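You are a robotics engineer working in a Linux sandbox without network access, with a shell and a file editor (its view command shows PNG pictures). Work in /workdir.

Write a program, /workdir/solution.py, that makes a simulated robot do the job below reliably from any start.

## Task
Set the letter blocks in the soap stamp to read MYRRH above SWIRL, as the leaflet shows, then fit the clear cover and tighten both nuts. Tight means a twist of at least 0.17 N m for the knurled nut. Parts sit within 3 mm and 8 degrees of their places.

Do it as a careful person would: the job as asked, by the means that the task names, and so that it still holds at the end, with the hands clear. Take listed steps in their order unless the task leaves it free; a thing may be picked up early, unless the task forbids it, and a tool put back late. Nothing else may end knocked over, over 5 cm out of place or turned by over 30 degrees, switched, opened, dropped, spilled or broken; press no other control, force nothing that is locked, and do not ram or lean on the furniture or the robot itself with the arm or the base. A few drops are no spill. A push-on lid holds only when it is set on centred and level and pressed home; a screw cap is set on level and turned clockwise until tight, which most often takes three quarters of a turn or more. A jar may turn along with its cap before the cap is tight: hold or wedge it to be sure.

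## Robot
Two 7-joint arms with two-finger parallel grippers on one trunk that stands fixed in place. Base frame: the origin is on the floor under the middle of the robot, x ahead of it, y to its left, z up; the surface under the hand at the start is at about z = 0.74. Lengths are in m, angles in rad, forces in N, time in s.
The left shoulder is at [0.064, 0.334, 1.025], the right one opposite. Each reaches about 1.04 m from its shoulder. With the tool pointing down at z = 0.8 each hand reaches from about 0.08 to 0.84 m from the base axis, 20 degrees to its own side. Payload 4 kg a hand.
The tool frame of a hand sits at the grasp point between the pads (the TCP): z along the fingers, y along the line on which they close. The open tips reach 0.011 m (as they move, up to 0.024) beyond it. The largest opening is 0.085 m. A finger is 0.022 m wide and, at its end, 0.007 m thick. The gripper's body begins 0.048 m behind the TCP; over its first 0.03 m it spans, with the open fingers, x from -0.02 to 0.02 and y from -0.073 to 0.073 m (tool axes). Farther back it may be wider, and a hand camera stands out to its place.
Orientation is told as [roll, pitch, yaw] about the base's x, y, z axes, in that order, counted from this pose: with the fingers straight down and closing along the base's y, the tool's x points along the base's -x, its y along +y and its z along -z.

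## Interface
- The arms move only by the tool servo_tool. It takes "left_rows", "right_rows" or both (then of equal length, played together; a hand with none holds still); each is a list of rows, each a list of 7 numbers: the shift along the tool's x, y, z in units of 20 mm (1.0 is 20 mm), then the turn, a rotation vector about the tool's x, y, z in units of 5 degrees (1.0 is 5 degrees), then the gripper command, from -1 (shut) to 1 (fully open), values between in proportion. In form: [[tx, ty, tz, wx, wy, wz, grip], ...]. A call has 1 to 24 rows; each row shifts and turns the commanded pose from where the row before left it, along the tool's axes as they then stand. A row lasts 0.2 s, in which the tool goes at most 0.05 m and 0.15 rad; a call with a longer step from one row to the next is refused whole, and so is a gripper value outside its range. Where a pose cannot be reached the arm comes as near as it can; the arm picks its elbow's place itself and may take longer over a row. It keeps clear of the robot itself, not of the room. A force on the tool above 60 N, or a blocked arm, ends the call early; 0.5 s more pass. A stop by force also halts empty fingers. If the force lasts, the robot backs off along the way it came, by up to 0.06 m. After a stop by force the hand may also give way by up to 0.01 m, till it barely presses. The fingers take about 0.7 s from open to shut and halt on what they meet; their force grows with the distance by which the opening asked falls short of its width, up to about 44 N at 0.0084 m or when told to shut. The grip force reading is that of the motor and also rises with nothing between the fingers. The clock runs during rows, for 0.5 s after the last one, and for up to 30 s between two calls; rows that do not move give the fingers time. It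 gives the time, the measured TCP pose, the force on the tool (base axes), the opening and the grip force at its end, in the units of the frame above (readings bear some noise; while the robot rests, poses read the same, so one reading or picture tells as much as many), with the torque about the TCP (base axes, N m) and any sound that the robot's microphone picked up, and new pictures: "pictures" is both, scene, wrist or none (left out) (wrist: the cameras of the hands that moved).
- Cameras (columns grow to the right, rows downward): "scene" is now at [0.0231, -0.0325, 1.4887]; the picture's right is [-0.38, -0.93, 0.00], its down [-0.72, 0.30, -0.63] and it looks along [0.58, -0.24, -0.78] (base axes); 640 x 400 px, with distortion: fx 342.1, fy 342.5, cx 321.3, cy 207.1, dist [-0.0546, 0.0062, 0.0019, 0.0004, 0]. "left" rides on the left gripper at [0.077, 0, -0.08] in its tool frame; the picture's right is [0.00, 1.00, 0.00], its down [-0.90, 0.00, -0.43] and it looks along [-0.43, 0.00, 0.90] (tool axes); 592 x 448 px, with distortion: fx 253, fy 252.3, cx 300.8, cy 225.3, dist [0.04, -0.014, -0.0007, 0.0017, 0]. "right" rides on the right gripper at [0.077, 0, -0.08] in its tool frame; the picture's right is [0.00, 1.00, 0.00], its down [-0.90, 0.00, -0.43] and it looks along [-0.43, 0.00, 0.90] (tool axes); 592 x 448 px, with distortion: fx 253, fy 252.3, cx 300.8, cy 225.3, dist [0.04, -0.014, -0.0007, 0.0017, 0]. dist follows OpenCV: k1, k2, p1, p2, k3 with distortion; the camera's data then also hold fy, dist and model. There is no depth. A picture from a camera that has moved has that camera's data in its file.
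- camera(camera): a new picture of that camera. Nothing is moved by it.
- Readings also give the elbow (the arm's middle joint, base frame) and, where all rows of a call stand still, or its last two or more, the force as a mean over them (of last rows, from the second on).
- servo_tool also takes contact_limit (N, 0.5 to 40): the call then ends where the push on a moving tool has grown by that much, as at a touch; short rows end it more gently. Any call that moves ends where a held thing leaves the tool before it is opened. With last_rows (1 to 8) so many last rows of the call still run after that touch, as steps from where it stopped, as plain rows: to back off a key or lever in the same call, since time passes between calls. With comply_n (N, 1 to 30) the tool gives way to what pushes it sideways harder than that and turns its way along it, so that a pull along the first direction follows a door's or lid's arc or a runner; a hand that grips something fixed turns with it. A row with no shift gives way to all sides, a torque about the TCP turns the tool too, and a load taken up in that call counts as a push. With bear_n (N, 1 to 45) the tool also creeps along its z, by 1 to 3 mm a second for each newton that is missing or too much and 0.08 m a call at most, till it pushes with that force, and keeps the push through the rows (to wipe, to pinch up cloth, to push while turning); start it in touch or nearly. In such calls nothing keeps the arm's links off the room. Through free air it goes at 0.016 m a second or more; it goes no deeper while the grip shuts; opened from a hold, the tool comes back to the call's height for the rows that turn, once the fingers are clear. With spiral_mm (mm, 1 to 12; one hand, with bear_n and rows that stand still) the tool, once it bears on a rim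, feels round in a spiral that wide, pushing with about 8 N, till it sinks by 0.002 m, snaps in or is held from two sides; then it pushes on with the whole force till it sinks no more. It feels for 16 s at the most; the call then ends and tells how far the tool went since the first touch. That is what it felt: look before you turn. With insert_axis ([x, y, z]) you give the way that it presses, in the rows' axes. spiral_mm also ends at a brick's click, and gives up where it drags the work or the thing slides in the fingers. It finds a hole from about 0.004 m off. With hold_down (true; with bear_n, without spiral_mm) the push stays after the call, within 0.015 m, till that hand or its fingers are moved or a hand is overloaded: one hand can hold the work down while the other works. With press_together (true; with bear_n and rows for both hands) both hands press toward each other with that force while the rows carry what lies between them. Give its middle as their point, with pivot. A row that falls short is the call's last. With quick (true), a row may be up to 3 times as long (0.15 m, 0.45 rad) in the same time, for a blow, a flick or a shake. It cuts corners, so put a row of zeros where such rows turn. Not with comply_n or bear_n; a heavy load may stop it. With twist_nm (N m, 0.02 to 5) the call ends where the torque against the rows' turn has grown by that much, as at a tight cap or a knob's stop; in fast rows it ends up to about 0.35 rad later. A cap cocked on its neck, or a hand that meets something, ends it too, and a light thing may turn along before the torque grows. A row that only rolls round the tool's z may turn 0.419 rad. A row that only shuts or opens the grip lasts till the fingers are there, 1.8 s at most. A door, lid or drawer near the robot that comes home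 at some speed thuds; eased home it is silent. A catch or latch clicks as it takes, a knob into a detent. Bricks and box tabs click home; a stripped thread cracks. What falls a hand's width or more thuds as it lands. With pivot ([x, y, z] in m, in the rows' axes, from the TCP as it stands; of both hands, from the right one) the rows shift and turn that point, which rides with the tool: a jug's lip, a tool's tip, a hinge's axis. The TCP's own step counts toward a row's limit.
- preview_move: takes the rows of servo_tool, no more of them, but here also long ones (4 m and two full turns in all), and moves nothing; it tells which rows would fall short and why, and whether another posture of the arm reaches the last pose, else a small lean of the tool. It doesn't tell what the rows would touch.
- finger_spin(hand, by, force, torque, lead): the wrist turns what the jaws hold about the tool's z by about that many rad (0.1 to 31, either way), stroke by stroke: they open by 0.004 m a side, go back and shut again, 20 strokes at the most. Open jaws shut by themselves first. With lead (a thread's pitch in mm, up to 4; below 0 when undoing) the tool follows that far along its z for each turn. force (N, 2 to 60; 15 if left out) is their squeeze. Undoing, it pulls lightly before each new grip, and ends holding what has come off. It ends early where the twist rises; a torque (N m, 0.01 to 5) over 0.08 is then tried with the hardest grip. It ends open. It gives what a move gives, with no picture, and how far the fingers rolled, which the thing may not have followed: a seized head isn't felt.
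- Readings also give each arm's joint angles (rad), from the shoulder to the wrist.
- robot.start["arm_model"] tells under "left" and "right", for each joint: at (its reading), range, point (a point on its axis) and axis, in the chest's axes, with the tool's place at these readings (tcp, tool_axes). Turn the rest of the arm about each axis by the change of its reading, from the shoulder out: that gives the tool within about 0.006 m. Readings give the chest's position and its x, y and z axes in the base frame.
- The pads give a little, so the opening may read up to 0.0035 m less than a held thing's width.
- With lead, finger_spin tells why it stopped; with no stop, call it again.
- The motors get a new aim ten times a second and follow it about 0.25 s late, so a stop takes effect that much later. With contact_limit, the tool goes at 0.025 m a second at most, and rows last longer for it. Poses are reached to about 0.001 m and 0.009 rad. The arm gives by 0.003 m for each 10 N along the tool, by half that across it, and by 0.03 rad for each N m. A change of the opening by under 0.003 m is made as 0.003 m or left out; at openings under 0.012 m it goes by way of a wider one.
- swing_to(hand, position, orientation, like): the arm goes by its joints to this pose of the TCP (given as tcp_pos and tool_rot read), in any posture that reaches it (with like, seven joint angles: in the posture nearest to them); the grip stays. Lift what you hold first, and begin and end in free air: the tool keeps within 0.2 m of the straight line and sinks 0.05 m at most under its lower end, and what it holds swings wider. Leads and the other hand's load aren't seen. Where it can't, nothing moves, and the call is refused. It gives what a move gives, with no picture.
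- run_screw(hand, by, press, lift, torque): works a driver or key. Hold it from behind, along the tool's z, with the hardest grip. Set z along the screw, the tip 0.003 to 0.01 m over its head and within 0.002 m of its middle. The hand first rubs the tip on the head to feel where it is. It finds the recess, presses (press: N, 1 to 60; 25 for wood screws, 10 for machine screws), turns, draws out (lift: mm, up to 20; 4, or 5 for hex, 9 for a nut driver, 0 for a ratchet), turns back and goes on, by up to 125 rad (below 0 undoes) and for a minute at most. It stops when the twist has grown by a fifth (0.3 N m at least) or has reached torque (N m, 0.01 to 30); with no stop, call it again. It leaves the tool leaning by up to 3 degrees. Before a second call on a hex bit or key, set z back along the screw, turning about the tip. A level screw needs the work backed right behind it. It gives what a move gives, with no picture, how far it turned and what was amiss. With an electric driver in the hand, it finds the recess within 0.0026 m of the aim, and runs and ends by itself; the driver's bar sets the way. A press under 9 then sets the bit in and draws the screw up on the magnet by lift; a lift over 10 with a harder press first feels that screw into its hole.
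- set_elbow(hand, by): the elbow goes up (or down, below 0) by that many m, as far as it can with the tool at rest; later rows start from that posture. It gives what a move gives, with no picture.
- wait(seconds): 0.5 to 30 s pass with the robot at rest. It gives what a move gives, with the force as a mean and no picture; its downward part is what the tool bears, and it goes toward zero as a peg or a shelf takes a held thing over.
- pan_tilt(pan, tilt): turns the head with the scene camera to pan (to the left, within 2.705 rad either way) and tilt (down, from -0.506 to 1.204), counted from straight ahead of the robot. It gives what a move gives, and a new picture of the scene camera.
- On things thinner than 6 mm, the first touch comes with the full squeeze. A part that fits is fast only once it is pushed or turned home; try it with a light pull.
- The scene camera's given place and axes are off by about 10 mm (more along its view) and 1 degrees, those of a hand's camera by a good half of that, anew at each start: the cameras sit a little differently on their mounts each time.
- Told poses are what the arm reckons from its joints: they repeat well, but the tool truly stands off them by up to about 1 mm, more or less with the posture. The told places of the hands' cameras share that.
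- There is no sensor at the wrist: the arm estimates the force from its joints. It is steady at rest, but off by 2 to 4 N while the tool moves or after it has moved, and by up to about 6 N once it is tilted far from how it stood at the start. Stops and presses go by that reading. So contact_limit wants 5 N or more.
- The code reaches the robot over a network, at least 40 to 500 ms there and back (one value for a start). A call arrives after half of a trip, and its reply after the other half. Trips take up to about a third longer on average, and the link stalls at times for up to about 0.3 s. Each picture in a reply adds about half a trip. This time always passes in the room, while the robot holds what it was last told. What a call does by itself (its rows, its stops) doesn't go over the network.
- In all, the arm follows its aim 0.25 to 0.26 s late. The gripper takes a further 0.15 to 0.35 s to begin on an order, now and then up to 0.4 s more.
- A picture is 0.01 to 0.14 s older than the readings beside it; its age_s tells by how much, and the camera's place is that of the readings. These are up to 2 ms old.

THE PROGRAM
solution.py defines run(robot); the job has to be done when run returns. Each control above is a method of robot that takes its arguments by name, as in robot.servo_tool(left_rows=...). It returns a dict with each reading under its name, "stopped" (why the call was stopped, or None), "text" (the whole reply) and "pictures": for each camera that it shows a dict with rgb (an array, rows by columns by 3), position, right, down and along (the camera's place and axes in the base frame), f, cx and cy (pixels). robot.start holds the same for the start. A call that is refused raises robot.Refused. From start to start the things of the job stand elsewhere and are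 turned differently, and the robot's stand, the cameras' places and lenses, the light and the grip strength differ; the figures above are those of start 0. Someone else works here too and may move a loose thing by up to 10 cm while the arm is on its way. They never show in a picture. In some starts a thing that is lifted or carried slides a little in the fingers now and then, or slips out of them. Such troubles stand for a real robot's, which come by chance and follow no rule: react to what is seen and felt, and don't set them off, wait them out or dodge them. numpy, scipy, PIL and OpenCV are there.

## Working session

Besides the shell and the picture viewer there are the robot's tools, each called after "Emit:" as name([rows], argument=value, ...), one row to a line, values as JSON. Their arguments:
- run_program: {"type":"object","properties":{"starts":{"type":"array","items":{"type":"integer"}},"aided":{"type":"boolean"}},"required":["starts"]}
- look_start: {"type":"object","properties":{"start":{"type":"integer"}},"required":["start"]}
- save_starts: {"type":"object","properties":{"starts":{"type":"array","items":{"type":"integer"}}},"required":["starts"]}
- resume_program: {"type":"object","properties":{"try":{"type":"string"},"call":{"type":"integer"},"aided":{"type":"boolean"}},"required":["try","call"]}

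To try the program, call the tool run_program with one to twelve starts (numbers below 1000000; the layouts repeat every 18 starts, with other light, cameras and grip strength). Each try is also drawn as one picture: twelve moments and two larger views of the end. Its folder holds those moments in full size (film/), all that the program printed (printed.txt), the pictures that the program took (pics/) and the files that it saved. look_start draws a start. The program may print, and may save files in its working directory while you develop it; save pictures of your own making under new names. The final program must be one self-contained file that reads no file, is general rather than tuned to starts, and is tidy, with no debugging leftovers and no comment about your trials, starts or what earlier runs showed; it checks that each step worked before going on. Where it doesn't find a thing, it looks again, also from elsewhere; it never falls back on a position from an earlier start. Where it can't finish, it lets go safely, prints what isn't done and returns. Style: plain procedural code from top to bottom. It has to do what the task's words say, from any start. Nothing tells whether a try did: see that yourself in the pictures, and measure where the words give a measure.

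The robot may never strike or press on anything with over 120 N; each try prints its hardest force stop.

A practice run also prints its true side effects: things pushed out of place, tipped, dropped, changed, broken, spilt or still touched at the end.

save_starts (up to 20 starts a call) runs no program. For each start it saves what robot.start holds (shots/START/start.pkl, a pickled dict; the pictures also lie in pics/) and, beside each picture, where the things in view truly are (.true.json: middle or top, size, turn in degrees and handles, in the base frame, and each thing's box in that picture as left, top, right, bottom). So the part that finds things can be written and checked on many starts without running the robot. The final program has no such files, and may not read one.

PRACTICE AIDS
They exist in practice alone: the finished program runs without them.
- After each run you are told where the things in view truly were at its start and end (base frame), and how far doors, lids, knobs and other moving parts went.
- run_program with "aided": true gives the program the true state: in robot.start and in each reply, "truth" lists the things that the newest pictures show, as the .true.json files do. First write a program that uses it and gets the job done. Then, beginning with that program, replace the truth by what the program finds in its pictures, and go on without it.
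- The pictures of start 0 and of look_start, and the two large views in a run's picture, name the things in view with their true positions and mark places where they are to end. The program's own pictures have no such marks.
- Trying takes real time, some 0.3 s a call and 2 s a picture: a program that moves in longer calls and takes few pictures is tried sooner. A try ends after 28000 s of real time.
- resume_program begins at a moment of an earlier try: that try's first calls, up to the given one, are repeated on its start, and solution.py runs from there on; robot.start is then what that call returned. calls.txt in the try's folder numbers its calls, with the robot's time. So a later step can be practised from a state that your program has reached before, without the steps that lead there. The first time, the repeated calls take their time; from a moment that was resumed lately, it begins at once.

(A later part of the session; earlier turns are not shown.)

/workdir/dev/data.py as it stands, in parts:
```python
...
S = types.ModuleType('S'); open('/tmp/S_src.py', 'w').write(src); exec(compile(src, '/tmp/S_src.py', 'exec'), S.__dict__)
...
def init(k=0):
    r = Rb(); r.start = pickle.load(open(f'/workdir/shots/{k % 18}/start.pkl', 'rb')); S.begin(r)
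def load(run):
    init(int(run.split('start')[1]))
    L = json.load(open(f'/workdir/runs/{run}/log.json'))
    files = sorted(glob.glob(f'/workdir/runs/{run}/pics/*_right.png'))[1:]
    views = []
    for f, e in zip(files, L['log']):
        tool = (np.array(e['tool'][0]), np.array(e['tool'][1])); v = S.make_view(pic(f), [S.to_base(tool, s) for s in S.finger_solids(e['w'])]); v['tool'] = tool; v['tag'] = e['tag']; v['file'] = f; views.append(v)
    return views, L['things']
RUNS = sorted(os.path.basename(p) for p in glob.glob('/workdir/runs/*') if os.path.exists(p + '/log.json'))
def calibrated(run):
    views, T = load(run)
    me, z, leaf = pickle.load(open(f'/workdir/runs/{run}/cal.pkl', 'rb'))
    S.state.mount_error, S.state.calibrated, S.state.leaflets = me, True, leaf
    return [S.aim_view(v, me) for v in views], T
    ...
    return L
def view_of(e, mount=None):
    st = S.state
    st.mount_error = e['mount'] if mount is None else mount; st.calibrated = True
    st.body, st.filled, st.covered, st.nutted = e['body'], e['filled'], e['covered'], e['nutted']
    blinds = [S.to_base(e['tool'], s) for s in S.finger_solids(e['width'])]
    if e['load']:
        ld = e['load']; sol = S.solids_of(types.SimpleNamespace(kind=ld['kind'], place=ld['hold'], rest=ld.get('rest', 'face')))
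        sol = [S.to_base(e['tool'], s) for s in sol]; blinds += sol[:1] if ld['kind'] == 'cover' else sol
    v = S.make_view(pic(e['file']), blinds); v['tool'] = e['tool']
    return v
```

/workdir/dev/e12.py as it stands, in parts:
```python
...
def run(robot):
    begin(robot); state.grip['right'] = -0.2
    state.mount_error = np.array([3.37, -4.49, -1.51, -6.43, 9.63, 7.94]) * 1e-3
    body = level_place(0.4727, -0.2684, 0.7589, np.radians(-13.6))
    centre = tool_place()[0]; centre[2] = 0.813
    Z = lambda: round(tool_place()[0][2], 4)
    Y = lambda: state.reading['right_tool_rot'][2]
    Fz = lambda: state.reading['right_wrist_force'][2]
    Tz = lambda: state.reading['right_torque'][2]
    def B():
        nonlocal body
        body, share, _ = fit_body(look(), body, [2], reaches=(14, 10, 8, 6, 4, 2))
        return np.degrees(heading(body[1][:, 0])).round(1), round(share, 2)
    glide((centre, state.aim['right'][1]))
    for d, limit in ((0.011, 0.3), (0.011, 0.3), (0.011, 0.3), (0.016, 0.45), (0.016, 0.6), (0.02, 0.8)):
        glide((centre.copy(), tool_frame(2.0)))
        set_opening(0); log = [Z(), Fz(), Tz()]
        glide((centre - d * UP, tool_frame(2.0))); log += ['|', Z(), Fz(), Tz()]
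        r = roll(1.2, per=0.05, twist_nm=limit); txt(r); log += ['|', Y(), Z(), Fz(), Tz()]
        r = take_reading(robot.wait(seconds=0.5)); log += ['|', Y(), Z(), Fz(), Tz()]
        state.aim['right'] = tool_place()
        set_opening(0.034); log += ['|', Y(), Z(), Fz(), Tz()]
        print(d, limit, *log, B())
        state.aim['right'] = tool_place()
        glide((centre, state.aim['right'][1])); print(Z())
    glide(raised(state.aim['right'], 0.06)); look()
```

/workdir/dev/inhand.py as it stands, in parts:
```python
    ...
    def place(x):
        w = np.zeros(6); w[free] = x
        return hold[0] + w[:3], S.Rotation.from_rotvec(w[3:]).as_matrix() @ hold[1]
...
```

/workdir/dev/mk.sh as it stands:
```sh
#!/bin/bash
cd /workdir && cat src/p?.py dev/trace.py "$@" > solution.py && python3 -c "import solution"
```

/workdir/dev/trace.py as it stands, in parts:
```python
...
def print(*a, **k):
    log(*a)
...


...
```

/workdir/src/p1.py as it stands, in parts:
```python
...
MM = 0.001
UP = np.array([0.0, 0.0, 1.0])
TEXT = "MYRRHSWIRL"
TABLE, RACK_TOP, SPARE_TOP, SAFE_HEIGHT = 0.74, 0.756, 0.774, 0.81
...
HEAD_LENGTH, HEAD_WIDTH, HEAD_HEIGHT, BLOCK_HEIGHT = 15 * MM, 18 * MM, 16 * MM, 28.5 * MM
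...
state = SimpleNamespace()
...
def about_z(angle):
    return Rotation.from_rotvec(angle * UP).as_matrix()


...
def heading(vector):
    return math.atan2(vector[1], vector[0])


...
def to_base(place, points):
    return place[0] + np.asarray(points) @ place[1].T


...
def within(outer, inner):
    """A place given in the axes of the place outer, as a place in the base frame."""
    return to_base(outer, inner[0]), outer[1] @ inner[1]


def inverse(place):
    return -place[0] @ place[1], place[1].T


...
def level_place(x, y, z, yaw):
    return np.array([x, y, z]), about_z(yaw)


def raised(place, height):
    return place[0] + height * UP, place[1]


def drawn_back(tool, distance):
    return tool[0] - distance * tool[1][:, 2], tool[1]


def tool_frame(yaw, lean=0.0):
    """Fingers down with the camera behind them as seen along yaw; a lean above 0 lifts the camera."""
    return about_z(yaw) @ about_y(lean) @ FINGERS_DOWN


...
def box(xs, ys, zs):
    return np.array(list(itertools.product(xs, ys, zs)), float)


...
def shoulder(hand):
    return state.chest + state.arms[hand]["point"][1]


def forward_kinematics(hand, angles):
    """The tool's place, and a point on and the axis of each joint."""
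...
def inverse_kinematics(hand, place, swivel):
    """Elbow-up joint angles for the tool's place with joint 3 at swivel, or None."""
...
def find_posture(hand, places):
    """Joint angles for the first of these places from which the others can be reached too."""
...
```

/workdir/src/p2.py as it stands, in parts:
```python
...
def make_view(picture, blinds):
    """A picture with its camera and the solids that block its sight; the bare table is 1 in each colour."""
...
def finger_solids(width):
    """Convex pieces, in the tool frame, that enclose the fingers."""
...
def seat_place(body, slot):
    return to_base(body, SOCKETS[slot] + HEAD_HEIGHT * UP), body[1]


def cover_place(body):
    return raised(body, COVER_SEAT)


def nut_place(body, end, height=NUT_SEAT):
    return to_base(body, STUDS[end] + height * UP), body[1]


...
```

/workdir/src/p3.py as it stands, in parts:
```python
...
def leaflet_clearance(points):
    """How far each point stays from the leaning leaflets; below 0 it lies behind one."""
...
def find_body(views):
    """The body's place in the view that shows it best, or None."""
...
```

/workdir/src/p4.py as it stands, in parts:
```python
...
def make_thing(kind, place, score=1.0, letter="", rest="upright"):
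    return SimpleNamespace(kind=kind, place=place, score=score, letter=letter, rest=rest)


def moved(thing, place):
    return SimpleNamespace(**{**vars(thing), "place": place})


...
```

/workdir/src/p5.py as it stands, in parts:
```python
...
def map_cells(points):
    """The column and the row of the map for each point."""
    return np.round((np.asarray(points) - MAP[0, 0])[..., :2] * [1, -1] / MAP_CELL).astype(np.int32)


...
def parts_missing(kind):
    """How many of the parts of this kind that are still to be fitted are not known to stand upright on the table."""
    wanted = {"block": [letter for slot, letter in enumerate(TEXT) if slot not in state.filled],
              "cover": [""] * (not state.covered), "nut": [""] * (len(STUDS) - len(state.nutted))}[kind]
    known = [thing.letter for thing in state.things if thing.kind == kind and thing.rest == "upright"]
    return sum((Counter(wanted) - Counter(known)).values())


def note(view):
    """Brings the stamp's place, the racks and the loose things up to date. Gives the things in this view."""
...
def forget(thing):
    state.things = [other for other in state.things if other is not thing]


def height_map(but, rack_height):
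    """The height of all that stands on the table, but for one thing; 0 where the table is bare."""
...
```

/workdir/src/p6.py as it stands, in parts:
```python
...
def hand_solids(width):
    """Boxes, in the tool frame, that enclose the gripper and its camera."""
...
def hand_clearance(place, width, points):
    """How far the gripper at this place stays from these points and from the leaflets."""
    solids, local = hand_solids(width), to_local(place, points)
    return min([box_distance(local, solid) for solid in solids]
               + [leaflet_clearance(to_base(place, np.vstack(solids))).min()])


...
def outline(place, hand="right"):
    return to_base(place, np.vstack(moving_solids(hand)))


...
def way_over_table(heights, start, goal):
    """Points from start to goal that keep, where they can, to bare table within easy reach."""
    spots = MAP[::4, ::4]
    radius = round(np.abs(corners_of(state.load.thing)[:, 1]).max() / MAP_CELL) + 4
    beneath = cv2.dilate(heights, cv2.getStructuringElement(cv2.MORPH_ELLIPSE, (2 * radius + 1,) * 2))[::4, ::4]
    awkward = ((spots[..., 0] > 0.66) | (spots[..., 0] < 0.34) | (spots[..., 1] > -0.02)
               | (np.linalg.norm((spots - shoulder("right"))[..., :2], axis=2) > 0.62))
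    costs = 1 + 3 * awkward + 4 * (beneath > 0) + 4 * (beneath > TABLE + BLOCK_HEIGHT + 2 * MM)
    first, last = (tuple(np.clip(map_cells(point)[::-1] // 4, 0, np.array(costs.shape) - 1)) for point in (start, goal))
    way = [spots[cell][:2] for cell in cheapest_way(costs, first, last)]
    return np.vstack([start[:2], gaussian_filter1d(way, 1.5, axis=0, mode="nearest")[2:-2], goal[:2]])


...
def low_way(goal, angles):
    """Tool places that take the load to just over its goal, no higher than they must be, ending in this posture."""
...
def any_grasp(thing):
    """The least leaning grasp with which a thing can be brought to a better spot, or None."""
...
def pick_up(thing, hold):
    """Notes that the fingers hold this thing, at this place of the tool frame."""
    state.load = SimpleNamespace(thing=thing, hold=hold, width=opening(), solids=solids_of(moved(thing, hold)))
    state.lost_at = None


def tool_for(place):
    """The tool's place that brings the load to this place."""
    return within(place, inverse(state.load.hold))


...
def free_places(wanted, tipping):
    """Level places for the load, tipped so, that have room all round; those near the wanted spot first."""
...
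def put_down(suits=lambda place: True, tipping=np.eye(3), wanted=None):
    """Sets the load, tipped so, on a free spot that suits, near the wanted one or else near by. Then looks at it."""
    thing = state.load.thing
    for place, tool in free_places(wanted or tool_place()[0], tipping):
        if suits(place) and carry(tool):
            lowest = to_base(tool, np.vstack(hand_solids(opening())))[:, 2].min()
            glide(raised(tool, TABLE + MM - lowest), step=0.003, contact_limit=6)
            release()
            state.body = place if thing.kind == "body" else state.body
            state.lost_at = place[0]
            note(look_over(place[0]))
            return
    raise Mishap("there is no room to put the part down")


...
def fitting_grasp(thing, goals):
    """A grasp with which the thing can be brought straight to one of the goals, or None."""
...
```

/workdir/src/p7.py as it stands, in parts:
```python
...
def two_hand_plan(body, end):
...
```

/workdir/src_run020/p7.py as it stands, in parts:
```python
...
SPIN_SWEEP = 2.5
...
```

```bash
        if seen.kind == thing.kind and seen.rest != "upright" and flat_distance(seen.place[0], thing.place[0]) < 0.025:
            grasp = tipping_grasp(seen, 4 * MM)
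            if grasp is None:
                bring_nearer(seen, lambda laid: tipping_grasp(laid, 10 * MM))
            elif take(seen, grasp):
                put_down(tipping=about_y(-math.radians(min(90, RESTS[seen.kind][seen.rest][0]))))
            return


def rescue(kind, turn):
    """Pinches what looks like such a part where one was lost, however and wherever it lies, and sets it down."""
    for _ in range(2):
        view = look_over(state.lost_at)
        known = [solid for thing in state.things if thing.kind != "cover" and thing.rest == "upright"
                 for solid in solids_of(thing)] + (body_solids(state.body) if kind == "block" else [])
        found = [place for place in patches(view, MATERIAL[kind], SPARE_TOP, 0.8e-4, 1.5e-3, known)
                 if flat_distance(place[0], state.lost_at) < 0.09]
        if not found:
            return
        point, axes = min(found, key=lambda place: flat_distance(place[0], state.lost_at))
        state.lost_at = point
    set_opening(0.036)
    for yaw in heading(axes[:, 0]) + turn + np.array([0, math.pi]):
        tool = np.r_[point[:2], TABLE + tip_reach(opening())], tool_frame(yaw)
        if travel(raised(tool, 0.1), then=[tool]):
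            glide(tool, step=0.005, contact_limit=6)
            glide(raised(state.aim["right"], 4 * MM))
            set_opening(0.0)
            if opening() < 8 * MM:
                set_opening(0.036)
                return
            origin = tip_reach(opening()) * UP if kind == "cover" else (tip_reach(opening()) - 0.014) * UP
            pick_up(make_thing(kind, None), (origin, FINGERS_DOWN))
            glide(raised(state.aim["right"], 0.025), step=0.005)
            put_down()
            return


def gather(kind):
    """Sees to it that all parts of a kind that are still to be fitted are known, and stand upright on the table."""
    def fallen():
        return [thing for thing in state.things if thing.kind == kind and thing.rest != "upright"]

    for attempt in range(15):
        if not parts_missing(kind):
            return
        if fallen():
            raise_up(max(fallen(), key=lambda thing: thing.score))
        elif attempt % 5 == 0 or state.lost_at is None:
            search(lambda: fallen() or not parts_missing(kind), state.body[0] if state.lost_at is None else state.lost_at)
        else:
            rescue(kind, (attempt % 5 - 1) * 3 * math.pi / 4)
    raise GiveUp(f"a {kind} was not found")


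def fitting_grasp(thing, goals):
    """A grasp with which the thing can be brought straight to one of the goals, or None."""
    def leads_to(grasp, goal):
        tool = within(goal, within(inverse(thing.place), grasp.tool))
        return find_posture("right", [raised(tool, 0.065), tool]) is not None

    return best_grasp(thing, [grasp for grasp in upright_grasps(thing) if any(leads_to(grasp, goal) for goal in goals)])


def fetch(kind, letter, goals):
    """Gets such a part into the fingers, held so that it can go to one of the goals."""
    for _ in range(8):
        gather(kind)
        parts = [thing for thing in state.things if (thing.kind, thing.letter, thing.rest) == (kind, letter, "upright")]
        thing = min(parts, key=lambda thing: flat_distance(thing.place[0], state.body[0]))
        grasp = fitting_grasp(thing, goals)
        if grasp is None:
            bring_nearer(thing, lambda laid: fitting_grasp(laid, goals))
        elif take(thing, grasp):
            return
    raise Mishap("the part could not be taken")


E
cat > src/p7.py <<'E'
# ---------------------------------------------------------------- the blocks and the cover

def bring_over(goals_on):
    """Brings the load over one of its goals on the stamp. Gives the tool's place for the load to be home."""
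    for _ in range(4):
        tools = [tool_for(goal) for goal in goals_on(state.body)]
        order = sorted(range(len(tools)), key=lambda index: apart(tools[index], tool_place())[1])
        index = next((index for index in order if carry(tools[index])), None)
        if index is None:
            raise Mishap("the stamp is out of reach")
        if refit_body(look()):
            return tool_for(goals_on(state.body)[index])
    raise Mishap("the stamp does not keep its place")


def lower_home(tool, entry):
    """Lowers the load by touch, and feels round if it lands on the rim at that height. True if it is home.

    A load that has slid down in the fingers is home a few millimetres early.
    """
    def height():
        return tool_place()[0][2] - tool[0][2]

    early = min(entry - 1.5 * MM, 9 * MM)
    if glide(raised(tool, entry + 8 * MM), step=0.006, contact_limit=8):
        log("above", ((tool_place()[0] - state.aim["right"][0]) / MM).round(1))
        glide(raised(tool, -4 * MM), step=0.002, contact_limit=6)
    log("down", ((tool_place()[0] - tool[0]) / MM).round(1), state.reading["right_wrist_force"])
    if early < height() < entry + 8 * MM:
        servo("right", [still_row("right")] * 4, bear_n=8, spiral_mm=3)
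        state.aim["right"] = tool_place()
        log("spiral", ((tool_place()[0] - tool[0]) / MM).round(1))
    return height() < early


def block_is_set(view, slot):
    seat = seat_place(state.body, slot)
    block = read_block(view, seat)
    log("check", slot, block and (block.letter, round(block.score, 2), (to_local(seat, block.place[0]) / MM).round(1)))
    return block and block.letter == TEXT[slot] and np.all(np.array(apart(block.place, seat)) < [1.7 * MM, 0.12])


def proofread(view, slots):
    """Strikes off those slots whose blocks show neither in this view nor in one from straight above."""
    for slot in slots:
        if not block_is_set(view, slot):
            view = look_over(seat_place(state.body, slot)[0])
            refit_body(view)
            if not block_is_set(view, slot):
                state.filled.remove(slot)
                state.lost_at = seat_place(state.body, slot)[0]
                raise Mishap(f"the block {TEXT[slot]} does not sit in its socket")


def set_block(slot):
    def goals_on(body):
        return [seat_place(body, slot)]

    fetch("block", TEXT[slot], goals_on(state.body))
    if not lower_home(bring_over(goals_on), BLOCK_HEIGHT - HEAD_HEIGHT):
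        raise Mishap("the block did not go into its socket")
    release()
    state.filled.append(slot)
    glide(raised(state.aim["right"], 0.016))
    view = look()
    refit_body(view)
    proofread(view, [slot])


def fit_cover():
    def goals_on(body):
        return [cover_place(body), cover_place((body[0], about_z(math.pi) @ body[1]))]

    view = look_over(state.body[0])
    refit_body(view)
    proofread(view, range(len(TEXT)))
    fetch("cover", "", goals_on(state.body))
    if not lower_home(bring_over(goals_on), STUD_HEIGHT - COLLAR_HEIGHT):
        raise Mishap("the cover did not go over the studs")
    release()
    state.covered = True
    glide(raised(state.aim["right"], 0.05))
    if not cover_is_on(look()) and not cover_is_on(look_over(state.body[0])):
        state.covered, state.lost_at = False, state.body[0]
        raise Mishap("the cover does not sit on the stamp")


def cover_is_on(view):
    refit_body(view)
    score, place = match_handle(view, cover_place(state.body), 6 * MM, [0])
    log("cover", round(score, 2), (to_local(cover_place(state.body), place[0]) / MM).round(1), apart(place, cover_place(state.body))[1].round(2))
    return score > 0.7 and apart(place, cover_place(state.body))[0] < 3.5 * MM


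# ---------------------------------------------------------------- the nuts

def two_hand_plan(body, end):
    """The left tool's place at the other stud and the right tool's yaw for the nut of this end, or None.

    The hands have room for each other if the stamp lies across the table with this end to the right.
    """
    near, far = nut_place(body, end)[0], nut_place(body, 1 - end, STUD_HEIGHT)[0]
    if abs(heading(far - near) - math.pi / 2) > 0.4 or far[0] > 0.53 or far[1] < -0.3:
        return None
    left = drawn_back((far, tool_frame(heading(near - far), -0.65)), 0.02)
    if find_posture("left", [drawn_back(left, 0.1), left]) is None:
        return None
    for yaw in heading(far - near) - SPIN_SWEEP / 2 + np.array([0.0, 0.3, -0.3]):
        right = near + 0.016 * UP, tool_frame(yaw)
        angles = find_posture("right", [raised(right, 0.065), right])
        if angles is not None and -2.6 < angles[6] < 2.8 - SPIN_SWEEP:
            return left, yaw
    return None


def move_stamp(end):
    """Lifts the stamp by its sides and lays it where both hands can work at this end."""
    for _ in range(4):
        if two_hand_plan(state.body, end):
            return
        grasp = best_grasp(stamp(), upright_grasps(stamp())) or any_grasp(stamp())
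        if grasp is None:
            raise GiveUp("there is no room to take hold of the stamp")
        if take(stamp(), grasp):
            put_down(lambda place: two_hand_plan(place, end), wanted=(0.385, -0.17))
    raise Mishap("the stamp did not get to where both hands can work at it")


def steady_stamp(left):
    """The left hand pinches the far stud. If that has its nut, the fingers only stand on either side of it."""
    set_opening(0.042, "left")
    if not (travel(drawn_back(left, 0.1), "left", then=[left]) and glide(drawn_back(left, 0.03), hand="left")
            and glide(left, hand="left", step=0.005, contact_limit=8)):
        raise Mishap("the left hand did not get to the stud")
    set_opening(2 * NUT_RADIUS + 3 * MM if state.nutted else 0.0, "left")
    log("left", opening("left"), state.reading["left_wrist_force"])
    if opening("left") < 3 * MM:
        raise Mishap("the left hand missed the stud")


def free_stamp():
    if state.grip["left"] < 0.9:
        set_opening(0.042, "left")
        glide(drawn_back(state.aim["left"], 0.1), hand="left")
        park("left")
        set_opening(FULL_OPENING, "left")


def spin(angle):
    """Turns the nut with the fingers, clockwise if the angle is above 0. True if it ended at the full torque."""
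    reply = take_reading(state.robot.finger_spin(hand="right", by=angle, force=15, torque=NUT_TORQUE,
                                                 lead=math.copysign(NUT_PITCH / MM, angle)))
    state.aim["right"], state.grip["right"] = tool_place(), 2 * opening() / FULL_OPENING - 1
    log("spin", reply.get("fingers rolled"), reply["stopped"], tool_place()[0], joints("right")[6], opening())
    return "torque" in (reply["stopped"] or "")


def run_down(tool):
    """Spins the nut down, two turns at a time, from this place of the tool. True if it is tight, and stays so."""
    for turns in range(2, 14, 2):
        if spin(4 * math.pi) and spin(1.0):
            return True
        glide(raised(tool, -min(turns * NUT_PITCH, NUT_START - NUT_SEAT)))
    return False


def nut_height(tool):
    """How high over the stamp's face the shut fingers, lowered at this place of the tool, feel the nut's top."""
    glide(raised(tool, 0.025))
    set_opening(0.0)
    glide(raised(tool, -2 * MM), step=0.002, contact_limit=6)
    height = tool_place()[0][2] - tip_reach(0.0) - state.body[0][2]
    glide(raised(tool, 0.025))
    return height


def unscrew(tool):
    """Takes a nut that has not gone on well off its stud again."""
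    set_opening(2 * NUT_RADIUS + 10 * MM)
    glide(raised(tool, -3 * MM), step=0.003, contact_limit=8)
    for _ in range(3):
        if opening() > 2 * NUT_RADIUS + 2 * MM:
            spin(-8 * math.pi)
    if abs(opening() - 2 * NUT_RADIUS) < 3.5 * MM:
        state.grip["right"], nut = -1.0, make_thing("nut", (np.zeros(3), np.eye(3)))
        pick_up(nut, inverse(make_grasp(nut, 0.0, 0.0).tool))


def tighten_nut():
    end = max((end for end in (0, 1) if end not in state.nutted), key=lambda end: -nut_place(state.body, end)[0][1])
    gather("nut")
    move_stamp(end)
    yaw = two_hand_plan(state.body, end)[1]

    def goals_on(body):
        return [(nut_place(body, end, NUT_START)[0], tool_frame(yaw) @ state.load.hold[1])]

    fetch("nut", "", [within(nut_place(state.body, end), level_place(0, 0, 0, turn)) for turn in range(6)])
    bring_over(goals_on)
    plan = two_hand_plan(state.body, end)
    if plan is None:
        raise Mishap("the stamp has been moved")
    steady_stamp(plan[0])
    if not refit_body(look()):
        raise Mishap("the stamp has moved")
    tool = tool_for(goals_on(state.body)[0])
    if not lower_home(tool, STUD_HEIGHT + NUT_HEIGHT - NUT_START):
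        raise Mishap("the nut did not go onto the stud")
    state.load, state.lost_at = None, tool[0]
    tight = run_down(tool)
    height = nut_height(tool)
    log("nut height", tight, round(height / MM, 1))
    if not tight or abs(height - NUT_SEAT) > 2.5 * MM:
        unscrew(tool)
        raise Mishap("the nut did not come tight on the cover")
    state.nutted.append(end)
    rise()
    free_stamp()


# ---------------------------------------------------------------- the job

def let_go():
    """Leaves both hands empty and raised."""
    free_stamp()
    if state.load:
        put_down()
    else:
        set_opening(max(opening() + 8 * MM, 0.03))
        rise()


def next_step():
    """The first thing that is still to do, and the function that does it; None if the job is done."""
    for slot, letter in enumerate(TEXT):
        if slot not in state.filled:
            return f"set {letter} in socket {slot + 1}", functools.partial(set_block, slot)
    if not state.covered:
        return "fit the cover", fit_cover
    if len(state.nutted) < len(STUDS):
        return f"tighten nut {len(state.nutted) + 1}", tighten_nut
    return None


def do_the_job():
    """Takes the steps in their order. After a mishap it clears up, looks again and goes on from what it sees."""
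    tries, shaken = Counter(), False
    while next_step():
        name, step = next_step()
        tries[name] += 1
        if tries[name] > 8:
            raise GiveUp(f"it could not {name}")
        try:
            if shaken:
                let_go()
                if state.lost_at is not None:
                    note(look_over(state.lost_at))
                find_stamp()
            shaken = False
            step()
        except (Mishap, state.robot.Refused) as mishap:
            print(f"Trying again to {name}: {mishap}.")
            shaken = True


def run(robot):
    begin(robot)
    try:
        park("left")
        get_to_know_the_table()
        do_the_job()
        print("Done: the stamp reads MYRRH above SWIRL, the cover is on and both nuts are tight.")
    except GiveUp as reason:
        print(f"Not done, as {reason}. Still to do: {next_step()[0]}, and the steps after it.")
        try:
            let_go()
        except Mishap as mishap:
            print(f"While letting go: {mishap}.")
    park("right")
E
cat > dev/trace.py <<'E'


# ---- development aids (not part of the final program)
import pickle as _pickle, zlib as _zlib, sys as _sys, time as _time
_trace = open("trace.txt", "w")
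_print = print


def log(*a):
    _print("%7.1f" % state.reading["clock"], *a, file=_trace, flush=True)


def print(*a, **k):
    log(*a)
    _print("%.0f" % state.reading["clock"], *a, **k)


def _wrap(name, fmt):
    fn = globals()[name]

    def inner(*a, **k):
        try:
            log(">" + name, fmt(*a, **k))
        except Exception as e:
            log(">" + name, "?", e)
        return fn(*a, **k)
    globals()[name] = inner


def _th(t):
    return "%s %s %s %s %d s%.2f" % (t.kind, t.letter, t.rest, t.place[0].round(4), np.degrees(heading(t.place[1][:, 0])), t.score)


def _dump():
    d = {k: v for k, v in vars(state).items() if k != "robot"}
    d["reading"] = {k: v for k, v in d["reading"].items() if k not in ("pictures", "truth")}
    open("state_%06.1f.pkl" % state.reading["clock"], "wb").write(_zlib.compress(_pickle.dumps(d)))
    return ""


_wrap("take", lambda t, g: _th(t) + " turn %.2f lean %.2f room %.3f" % (g.turn, g.lean, g.room))
_wrap("put_down", lambda *a, **k: state.load.thing.kind)
_wrap("search", lambda f, h: (_sys._getframe(2).f_code.co_name, h.round(3)))
_wrap("raise_up", _th)
_wrap("rescue", lambda k, t: (k, t, state.lost_at))
_wrap("unscrew", lambda t: "")
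_wrap("move_stamp", lambda e: (e, _th(stamp())))
_wrap("set_block", lambda s: TEXT[s] + _dump())
_wrap("fit_cover", _dump)
_wrap("tighten_nut", _dump)
_take_reading = take_reading


def take_reading(reply):
    s = reply.get("stopped")
    if s and not any(w in s for w in ("as at a touch", "grew by", "changed by as much", "twist at the wrist rose", "it sank and bears")):
        log("STOPPED", s[:200], reply.get("right_tcp_pos"))
    if reply.get("sound"):
        log("SOUND", reply["sound"])
    return _take_reading(reply)


_know = get_to_know_the_table


def get_to_know_the_table():
    _know()
    log("errors", (state.errors * 1e3).round(1), _th(stamp()), [(f[0].round(3), round(h, 2)) for f, h in state.leaflets])
    log("things", "".join(sorted(t.letter for t in state.things if t.kind == "block")), "".join(sorted(t.letter for t in state.things if t.kind == "spare")),
        [(t.kind, t.rest) for t in state.things if not t.letter])


_look = look
_looks = []


def look():
    view = _look()
    f = _sys._getframe(1)
    _looks.append(dict(who=f.f_code.co_name + "<" + f.f_back.f_code.co_name, clock=state.reading["clock"], tool=tool_place(), width=opening(), errors=state.errors,
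                       told=view["told"], blinds=view["blinds"], things=list(state.things), leaflets=state.leaflets,
                       body=state.body, filled=list(state.filled), covered=state.covered, nutted=list(state.nutted), load=state.load))
    _pickle.dump(_looks, open("looks.pkl", "wb"))
    return view
E
dev/mk.sh; cat dev/t12.py dev/t6.py
```

```text
from data import *
ims = []
for run in RUNS:
    views, T = calibrated(run); t0 = time.time()
    S.state.body = S.find_body([v for v in views if v['tag'] == 'cal'])
    for v in views[:9]: S.note(v)
    st = S.state
    print(run, round(time.time() - t0, 1), st.body[0].round(3), ''.join(sorted(t.letter for t in st.things if t.kind == 'block')), [(t.kind, t.letter) for t in st.things if t.kind != 'block'])
    t0 = time.time(); out = []
    for t in st.things:
        if t.kind in ('block', 'nut', 'cover'):
            goals = [S.seat_place(st.body, 2)] if t.kind == 'block' else [S.cover_place(st.body), S.cover_place((st.body[0], S.about_z(np.pi) @ st.body[1]))] if t.kind == 'cover' else [S.nut_place(st.body, 0)]
            g = S.fitting_grasp(t, goals)
            if g is None:
                g = next(filter(None, (S.best_grasp(t, gs) for gs in S.other_grasps(t))), None); out.append((t.letter or t.kind, 'other', g and (g.lean, round(g.room, 3))))
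            else: out.append((t.letter or t.kind, round(float(g.room), 3)))
        if t.kind == 'fallen': g = S.best_grasp(t, [S.tipping_grasp(t)]); out.append(('fallen', g and g.room))
    print('  ', out, round(time.time() - t0, 1)); t0 = time.time()
    g = S.best_grasp(S.stamp(), S.upright_grasps(S.stamp()))
    print('   body', g and (g.shift, g.room), [S.two_hand_plan(st.body, e) is not None for e in (0, 1)], round(time.time() - t0, 1))
    im = np.zeros(S.MAP.shape[:2], np.uint8) + st.wood * 60
    for y in (0, -0.3, -0.6):
        for x in (0.45, 0.7):
            P = S.obstacles(np.array([x, y]), S.SimpleNamespace(place=0))[:-1]; c = np.round((P - S.MAP[0, 0])[:, :2] * [1, -1] / S.MAP_CELL).astype(int); im[c[:, 1], c[:, 0]] = (P[:, 2] - 0.73) * 3900
    ims.append(im)
Image.fromarray(np.hstack(ims)).save('m.png')
for yaw in (90, 110, 70, 45, 135, 20):
    for xy in ((0.42, -0.14), (0.46, -0.2), (0.42, -0.3), (0.5, -0.1)):
        b = S.level_place(*xy, 0.758, np.radians(yaw)); print(yaw, xy, [S.two_hand_plan(b, e) is not None for e in (0, 1)], end=' ')
    print()
from data import *
tot = {}; tm = {}; np.set_printoptions(suppress=True)
for run in RUNS:
    views, T = calibrated(run)
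    seen = {}
    for i, v in enumerate(views):
        found = []
        for fn in (S.find_upright_blocks, S.find_nuts, S.find_covers):
            t0 = time.time(); found += fn(v); tm[fn.__name__] = tm.get(fn.__name__, 0) + time.time() - t0
        used = set()
        for f in found:
            t = min(T, key=lambda t: S.flat_distance(t['centre'], f.place[0])); d = S.flat_distance(t['centre'], f.place[0])
            want = {'block': 'letter %s block' % f.letter.lower(), 'nut': 'knurled nut', 'cover': 'stamp cover'}[f.kind]
            if d > 0.012 or t['name'] != want: print(run, i, 'FALSE', f.kind, f.letter, round(f.score, 2), f.place[0].round(3), t['name'], round(d, 3)); continue
            used.add(id(t)); tot.setdefault((f.kind, v['tag'] == 'survey'), []).append(f.score)
            dy = S.wrap(S.heading(f.place[1][:, 0]) - np.radians(t['yaw']))
            if f.kind == 'cover': dy = S.wrap(2 * dy) / 2
            if f.kind != 'nut': tot.setdefault((f.kind + ' yaw', v['tag'] == 'survey'), []).append(abs(np.degrees(dy)))
            if t['foot_top_z'][0] < 0.742: seen.setdefault(id(t), (f.kind, []))[1].append((v['tag'] == 'survey', f.place[0][:2]))
        for t in T:
            c = np.r_[t['centre'][:2], t['foot_top_z'][1]]
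            if id(t) not in used and (t['name'].endswith('block') or t['name'] in ('knurled nut', 'stamp cover')) and not t['tilt'] and S.in_range(v, c) and S.fully_seen(v, [c + S.drum(0.015, (0, -0.01))]):
                print(run, i, v['tag'], 'MISS', t['name'], round(np.linalg.norm(c - v['position']), 3), round(S.flat_distance(c, v['position']), 3))
    for kind, L in seen.values():
        if len(L) > 2:
            m = np.median([p for _, p in L], 0)
            for s, p in L: tot.setdefault((kind + ' pos', s), []).append(np.linalg.norm(p - m) * 1e3)
for k in sorted(tot): print(k, len(tot[k]), np.percentile(tot[k], [0, 5, 50, 95, 100]).round(2))
print(tm)
```

```bash
cd /workdir && sed -i 's/glide(raised(tool, TABLE + MM - lowest), step=0.003, contact_limit=6)/glide(raised(tool, TABLE + MM - lowest), step=0.002, contact_limit=6)/' src/p6.py && python3 - <<'E'
s = open('dev/data.py').read()
s = s.replace("    S.state.mount_error, S.state.calibrated", "    me = np.r_[me, 0]\n    S.state.errors, S.state.calibrated")
a = s.index('def view_of(e')
s = s[:a] + '''def view_of(e):
    st = S.state
    st.calibrated = True
    st.body, st.filled, st.covered, st.nutted = e['body'], e['filled'], e['covered'], e['nutted']
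    p = pic(e['file'])
    if 'errors' in e:
        st.errors, st.things, st.leaflets, st.load = e['errors'], list(e['things']), e['leaflets'], e['load']
        p['position'] = e['told'][0]; blinds = e['blinds']
    else:
        st.errors = np.r_[e['mount'], 0]; blinds = [S.to_base(e['tool'], s) for s in S.finger_solids(e['width'])]
    v = S.make_view(p, blinds); v['tool'] = e['tool']
    return v
'''
open('dev/data.py','w').write(s)
E
cat > dev/t20.py <<'E'
from data import *
np.set_printoptions(suppress=True)
def goto(place, then=()):
    q = S.find_posture('right', [place, *then]); st = S.state
    st.reading.update({'right_joint angles': q, 'right_tcp_pos': place[0], 'right_tool_rot': S.Rotation.from_matrix(place[1] @ S.FINGERS_DOWN).as_euler('xyz')}); st.aim['right'] = place
ims = []
for run in RUNS:
    views, T = calibrated(run); t0 = time.time(); st = S.state
    st.body = S.find_body([v for v in views if v['tag'] == 'cal'])
    for v in views[:9]: S.note(v)
    print(run, round(time.time() - t0, 1), st.body[0].round(3), [S.parts_missing(k) for k in ('block', 'nut', 'cover')], [(t.kind, t.rest) for t in st.things if t.rest != 'upright'])
    h = S.height_map(S.make_thing('x', None), S.RACK_TOP); im = cv2.cvtColor(((h - 0.72).clip(0) * 2900).astype(np.uint8), cv2.COLOR_GRAY2RGB); out = []; t0 = time.time()
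    for t in list(st.things):
        if t.kind not in ('block', 'nut', 'cover') or t.rest != 'upright': continue
        goals = [S.seat_place(st.body, S.TEXT.index(t.letter))] if t.kind == 'block' else [S.cover_place(st.body), S.cover_place((st.body[0], S.about_z(np.pi) @ st.body[1]))] if t.kind == 'cover' else [S.nut_place(st.body, 0)]
        g = S.fitting_grasp(t, goals); direct = g is not None
        g = g or S.any_grasp(t)
        if g is None: out.append((t.letter or t.kind, 'NOGRASP')); continue
        goto(g.tool); st.reading['right_width'] = g.width; keep = st.things; S.forget(t); S.pick_up(t, S.within(S.inverse(g.tool), t.place))
        tools = [S.tool_for(x) for x in goals] if direct else (tool for place, tool in S.free_places(g.tool[0], np.eye(3)) if S.fitting_grasp(S.moved(t, place), goals))
        for tool in tools:
            q = S.find_posture('right', [S.raised(tool, 0.065), tool])
            if q is not None: break
        way = S.low_way(tool, q)
        leaf = min(S.leaflet_clearance(S.outline(p)).min() for p in way); ok = all(S.find_posture('right', way[i:i + 4:3]) is not None for i in range(0, len(way), 3))
        out.append('%s%s%d%s%s' % (t.letter or t.kind, '' if direct else '*', len(way), '' if leaf > 0.003 else ' LEAF', '' if ok else ' IK'))
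        P = np.array([S.to_base(p, st.load.hold[0]) for p in way]); low = np.array([np.vstack([S.to_base(p, s) for s in st.load.solids])[:, 2].min() for p in way])
        c = S.map_cells(P)
        for a, b, z in zip(c, c[1:], low): k = np.clip((z - 0.76) / 0.04, 0, 1); cv2.line(im, tuple(map(int, a)), tuple(map(int, b)), (int(255 * k), int(255 * (1 - k)), 0), 1)
        st.load = None; st.things = keep
    print('  ', out, round(time.time() - t0, 1))
    ims.append(im[20:460])
n = len(ims); ims += [0 * ims[0]] * (-n % 5)
Image.fromarray(np.vstack([np.hstack(ims[i:i + 5]) for i in range(0, len(ims), 5)])).save('m.png')
E
cd dev && time python3 t20.py
```

```text
019_start10 5.4 [ 0.668 -0.223  0.758] [0, 0, 0] []
   ['R*26', 'M*17', 'L*25', 'nut*27', 'cover9', 'I18', 'Y22', 'S29', 'R42', 'W30', 'R20', 'H32', 'nut23'] 1.1
019_start13 4.7 [ 0.434 -0.222  0.758] [0, 0, 0] []
   ['M*19', 'H*21', 'L36', 'R31', 'nut38', 'cover16', 'S44', 'W28', 'I26', 'R14', 'R22', 'nut37', 'Y36'] 1.1
019_start2 5.6 [ 0.407 -0.418  0.758] [0, 0, 0] []
   ['H32', 'I37 IK', 'R55', 'cover18', 'W*29', 'R31', 'Y22', 'S30', 'M34', 'R40', 'L47', 'nut45', 'nut51'] 1.2
019_start4 5.2 [ 0.536 -0.409  0.758] [1, 0, 0] [('block', 'face')]
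   ['H30', 'nut33', 'cover9', 'W25', 'R*34', 'nut*32', 'Y16', 'I25', 'M24', 'R10', 'L12', 'R53'] 1.6
019_start5 4.2 [ 0.615 -0.433  0.758] [0, 0, 0] []
   ['H20', 'L32', 'I18', 'R39', 'R*41', 'W*23', 'Y45', 'S29', 'nut32', 'R31', 'M57', 'nut48', 'cover60'] 1.1
real	0m34.112s
user	0m33.476s
sys	0m0.670s
```

View /workdir/dev/m.png

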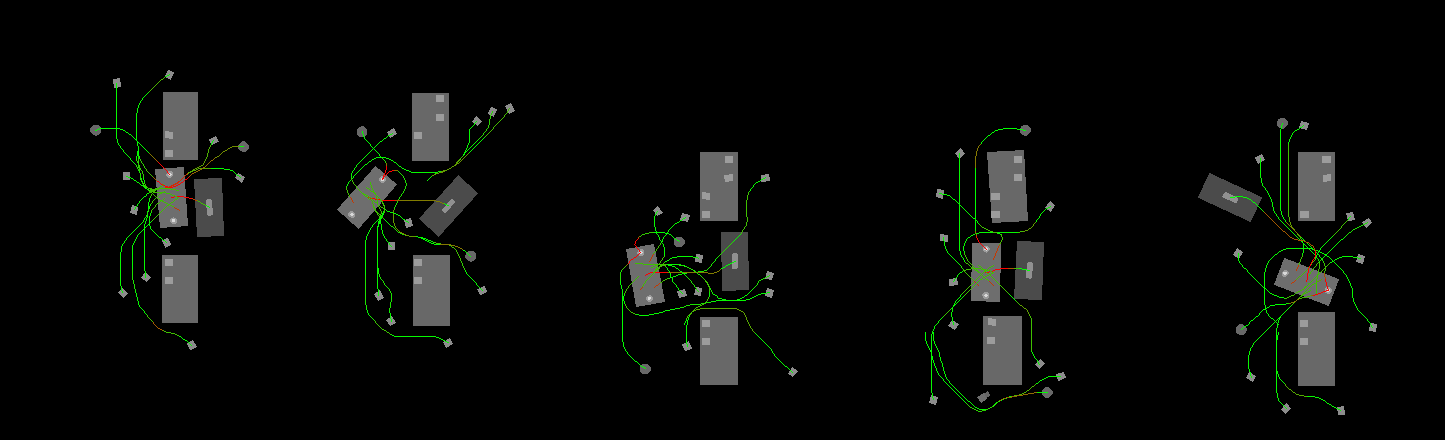

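```bash
cd /workdir && python3 - <<'E'
p='src/p6.py'; s=open(p).read()
old = s[s.index("    awkward = (("):s.index("    first, last = (tuple")]
new = '''    x, y = spots[..., 0], spots[..., 1]
    outlying = (x > 0.66) | (y > -0.02) | (np.linalg.norm((spots - shoulder("right"))[..., :2], axis=2) > 0.62)
    costs = (1 + 3 * outlying + 9 * ((x < 0.34) | (y < -0.72))
             + 3 * (beneath > 0) + 4 * (beneath > TABLE + BLOCK_HEIGHT + 2 * MM))
'''
open(p,'w').write(s.replace(old,new))
E
cat > dev/t21.py <<'E'
from data import *
init(0); st = S.state
def surf(solids): return np.vstack([S.box(*np.linspace(s.min(0), s.max(0), 5).T) for s in solids])
for x in (0.385, 0.445, 0.505):
  for y in (-0.1, -0.18, -0.26, -0.35):
    row = []
    for yaw in (68, 90, 112):
        b = S.level_place(x, y, 0.758, np.radians(yaw)); p = S.two_hand_plan(b, 0)
        if p is None: row.append('-'); continue
        left, ry = p; near = S.nut_place(b, 0)[0]; pts = S.to_base(left, surf(S.hand_solids(0.03)))
        gap = min(S.hand_clearance((near + 0.016 * S.UP, S.tool_frame(ry + s)), 0.038, pts) for s in np.linspace(-0.3, 2.5, 8))
        ql = S.find_posture('left', [S.drawn_back(left, 0.1), left]); qr = S.find_posture('right', [(near + 0.08 * S.UP, S.tool_frame(ry))])
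        A = S.forward_kinematics('left', ql)[1]; B = S.forward_kinematics('right', qr)[1]
        seg = lambda P: np.vstack([np.linspace(P[1], P[3], 8), np.linspace(P[3], P[5], 8)])
        d = np.linalg.norm(seg(A)[:, None] - seg(B), axis=2).min()
        row.append('gap %.3f arms %.2f j7 %.1f dy %.1f Lq %s' % (gap, d, qr[6], ry - np.radians(yaw) + 1.25, ql[[4,5,6]].round(1)))
    print(x, y, ' | '.join(row))
E
cd dev; python3 t21.py
```

```text
0.385 -0.1 - | - | gap 0.051 arms 0.38 j7 -2.4 dy 0.3 Lq [-1.9  0.5 -0.7]
0.385 -0.18 - | - | gap 0.051 arms 0.38 j7 -2.5 dy -0.0 Lq [-2.   0.4 -0.9]
0.385 -0.26 - | gap 0.051 arms 0.38 j7 -2.4 dy 0.3 Lq [-1.3  0.7 -1.2] | gap 0.051 arms 0.37 j7 -2.3 dy -0.0 Lq [-1.8  0.3 -1.2]
0.385 -0.35 gap 0.051 arms 0.38 j7 -2.5 dy 0.3 Lq [-1.   1.1 -1.3] | gap 0.051 arms 0.38 j7 -2.4 dy 0.0 Lq [-1.2  0.6 -1.4] | gap 0.051 arms 0.32 j7 -2.1 dy -0.0 Lq [-1.4  0.2 -1.8]
0.445 -0.1 - | - | gap 0.051 arms 0.38 j7 -2.4 dy 0.3 Lq [-1.7  0.5 -0.9]
0.445 -0.18 - | gap 0.051 arms 0.38 j7 -2.6 dy 0.3 Lq [-1.2  0.8 -1.1] | gap 0.051 arms 0.38 j7 -2.5 dy -0.0 Lq [-1.7  0.4 -1.1]
0.445 -0.26 - | gap 0.051 arms 0.38 j7 -2.4 dy 0.3 Lq [-1.2  0.8 -1.3] | gap 0.051 arms 0.37 j7 -2.3 dy -0.0 Lq [-1.6  0.4 -1.3]
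0.445 -0.35 gap 0.051 arms 0.38 j7 -2.5 dy 0.3 Lq [-1.   1.2 -1.4] | gap 0.051 arms 0.38 j7 -2.4 dy 0.0 Lq [-1.1  0.7 -1.5] | gap 0.051 arms 0.34 j7 -2.1 dy -0.0 Lq [-1.2  0.3 -1.8]
0.505 -0.1 - | - | gap 0.051 arms 0.38 j7 -2.3 dy 0.3 Lq [-1.5  0.6 -1. ]
0.505 -0.18 - | gap 0.051 arms 0.38 j7 -2.5 dy 0.3 Lq [-1.1  0.9 -1.2] | gap 0.051 arms 0.37 j7 -2.5 dy -0.0 Lq [-1.5  0.5 -1.2]
0.505 -0.26 - | gap 0.051 arms 0.38 j7 -2.4 dy 0.3 Lq [-1.1  0.9 -1.3] | gap 0.051 arms 0.36 j7 -2.3 dy -0.0 Lq [-1.4  0.4 -1.5]
0.505 -0.35 gap 0.051 arms 0.38 j7 -2.6 dy 0.3 Lq [-0.9  1.3 -1.5] | gap 0.051 arms 0.38 j7 -2.5 dy 0.0 Lq [-1.1  0.8 -1.6] | gap 0.051 arms 0.34 j7 -2.1 dy -0.0 Lq [-1.1  0.4 -1.9]
```

```bash
cd /workdir/dev && cat > t22.py <<'E'
from data import *
init(0); st = S.state
def surf(solids): return np.vstack([S.box(*np.linspace(s.min(0), s.max(0), 7).T) for s in solids])
b = S.level_place(0.385, -0.2, 0.758, np.radians(90)); near, far = S.nut_place(b, 0)[0], S.nut_place(b, 1, S.STUD_HEIGHT)[0]
left = S.drawn_back((far, S.tool_frame(S.heading(near - far), -0.65)), 0.02); pts = S.to_base(left, surf(S.hand_solids(0.03)))
print([(round(a, 1), round(S.hand_clearance((near + 0.016 * S.UP, S.tool_frame(np.pi / 2 + a)), 0.038, pts), 3)) for a in np.arange(0, 3.2, 0.2).tolist()])
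for x in (0.385, 0.445, 0.505):
  for y in (-0.1, -0.18, -0.26, -0.35):
    near = np.array([x, y - 0.058, 0.88]); print(x, y, [S.inverse_kinematics('right', (near, S.tool_frame(np.pi / 2 - 0.7)), sw)[6].round(1) for sw in (-0.3, 0, 0.3, 0.6, 0.9)])
E
python3 t22.py
```

```text
[(0.0, np.float64(0.078)), (0.2, np.float64(0.07)), (0.4, np.float64(0.064)), (0.6, np.float64(0.062)), (0.8, np.float64(0.059)), (1.0, np.float64(0.054)), (1.2, np.float64(0.051)), (1.4, np.float64(0.051)), (1.6, np.float64(0.053)), (1.8, np.float64(0.051)), (2.0, np.float64(0.052)), (2.2, np.float64(0.039)), (2.4, np.float64(0.029)), (2.6, np.float64(0.025)), (2.8, np.float64(0.025)), (3.0, np.float64(0.028))]
0.385 -0.1 [np.float64(-2.9), np.float64(-2.8), np.float64(-2.6), np.float64(-2.4), np.float64(-2.2)]
0.385 -0.18 [np.float64(-2.7), np.float64(-2.5), np.float64(-2.4), np.float64(-2.2), np.float64(-2.1)]
0.385 -0.26 [np.float64(-2.5), np.float64(-2.3), np.float64(-2.2), np.float64(-2.0), np.float64(-1.8)]
0.385 -0.35 [np.float64(-2.2), np.float64(-2.0), np.float64(-1.9), np.float64(-1.7), np.float64(-1.5)]
0.445 -0.1 [np.float64(-2.9), np.float64(-2.7), np.float64(-2.5), np.float64(-2.3), np.float64(-2.1)]
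0.445 -0.18 [np.float64(-2.7), np.float64(-2.5), np.float64(-2.3), np.float64(-2.2), np.float64(-2.0)]
0.445 -0.26 [np.float64(-2.5), np.float64(-2.3), np.float64(-2.1), np.float64(-2.0), np.float64(-1.8)]
0.445 -0.35 [np.float64(-2.2), np.float64(-2.1), np.float64(-1.9), np.float64(-1.7), np.float64(-1.5)]
0.505 -0.1 [np.float64(-2.8), np.float64(-2.6), np.float64(-2.5), np.float64(-2.3), np.float64(-2.1)]
0.505 -0.18 [np.float64(-2.7), np.float64(-2.5), np.float64(-2.3), np.float64(-2.1), np.float64(-1.9)]
0.505 -0.26 [np.float64(-2.5), np.float64(-2.3), np.float64(-2.1), np.float64(-1.9), np.float64(-1.7)]
0.505 -0.35 [np.float64(-2.3), np.float64(-2.1), np.float64(-1.9), np.float64(-1.7), np.float64(-1.5)]
```

```bash
cd /workdir && python3 - <<'E'
p='src/p7.py'; s=open(p).read()
old = s[s.index("    if find_posture(\"left\", [drawn_back(left, 0.1), left]) is None:"):s.index("def move_stamp")]
new = '''    yaw = heading(far - near) - 0.6
    angles = find_posture("right", [(near + height * UP, tool_frame(yaw)) for height in (0.08, 0.015)])
    can_spin = angles is not None and -2.5 < angles[6] < 2.8 - SPIN_SWEEP
    return (left, yaw) if can_spin and find_posture("left", [drawn_back(left, 0.1), left]) is not None else None


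'''
s = s.replace(old,new).replace("wanted=(0.385, -0.17)", "wanted=(0.385, -0.22)")
open(p,'w').write(s)
E
dev/mk.sh
```

```text
(no output)
```

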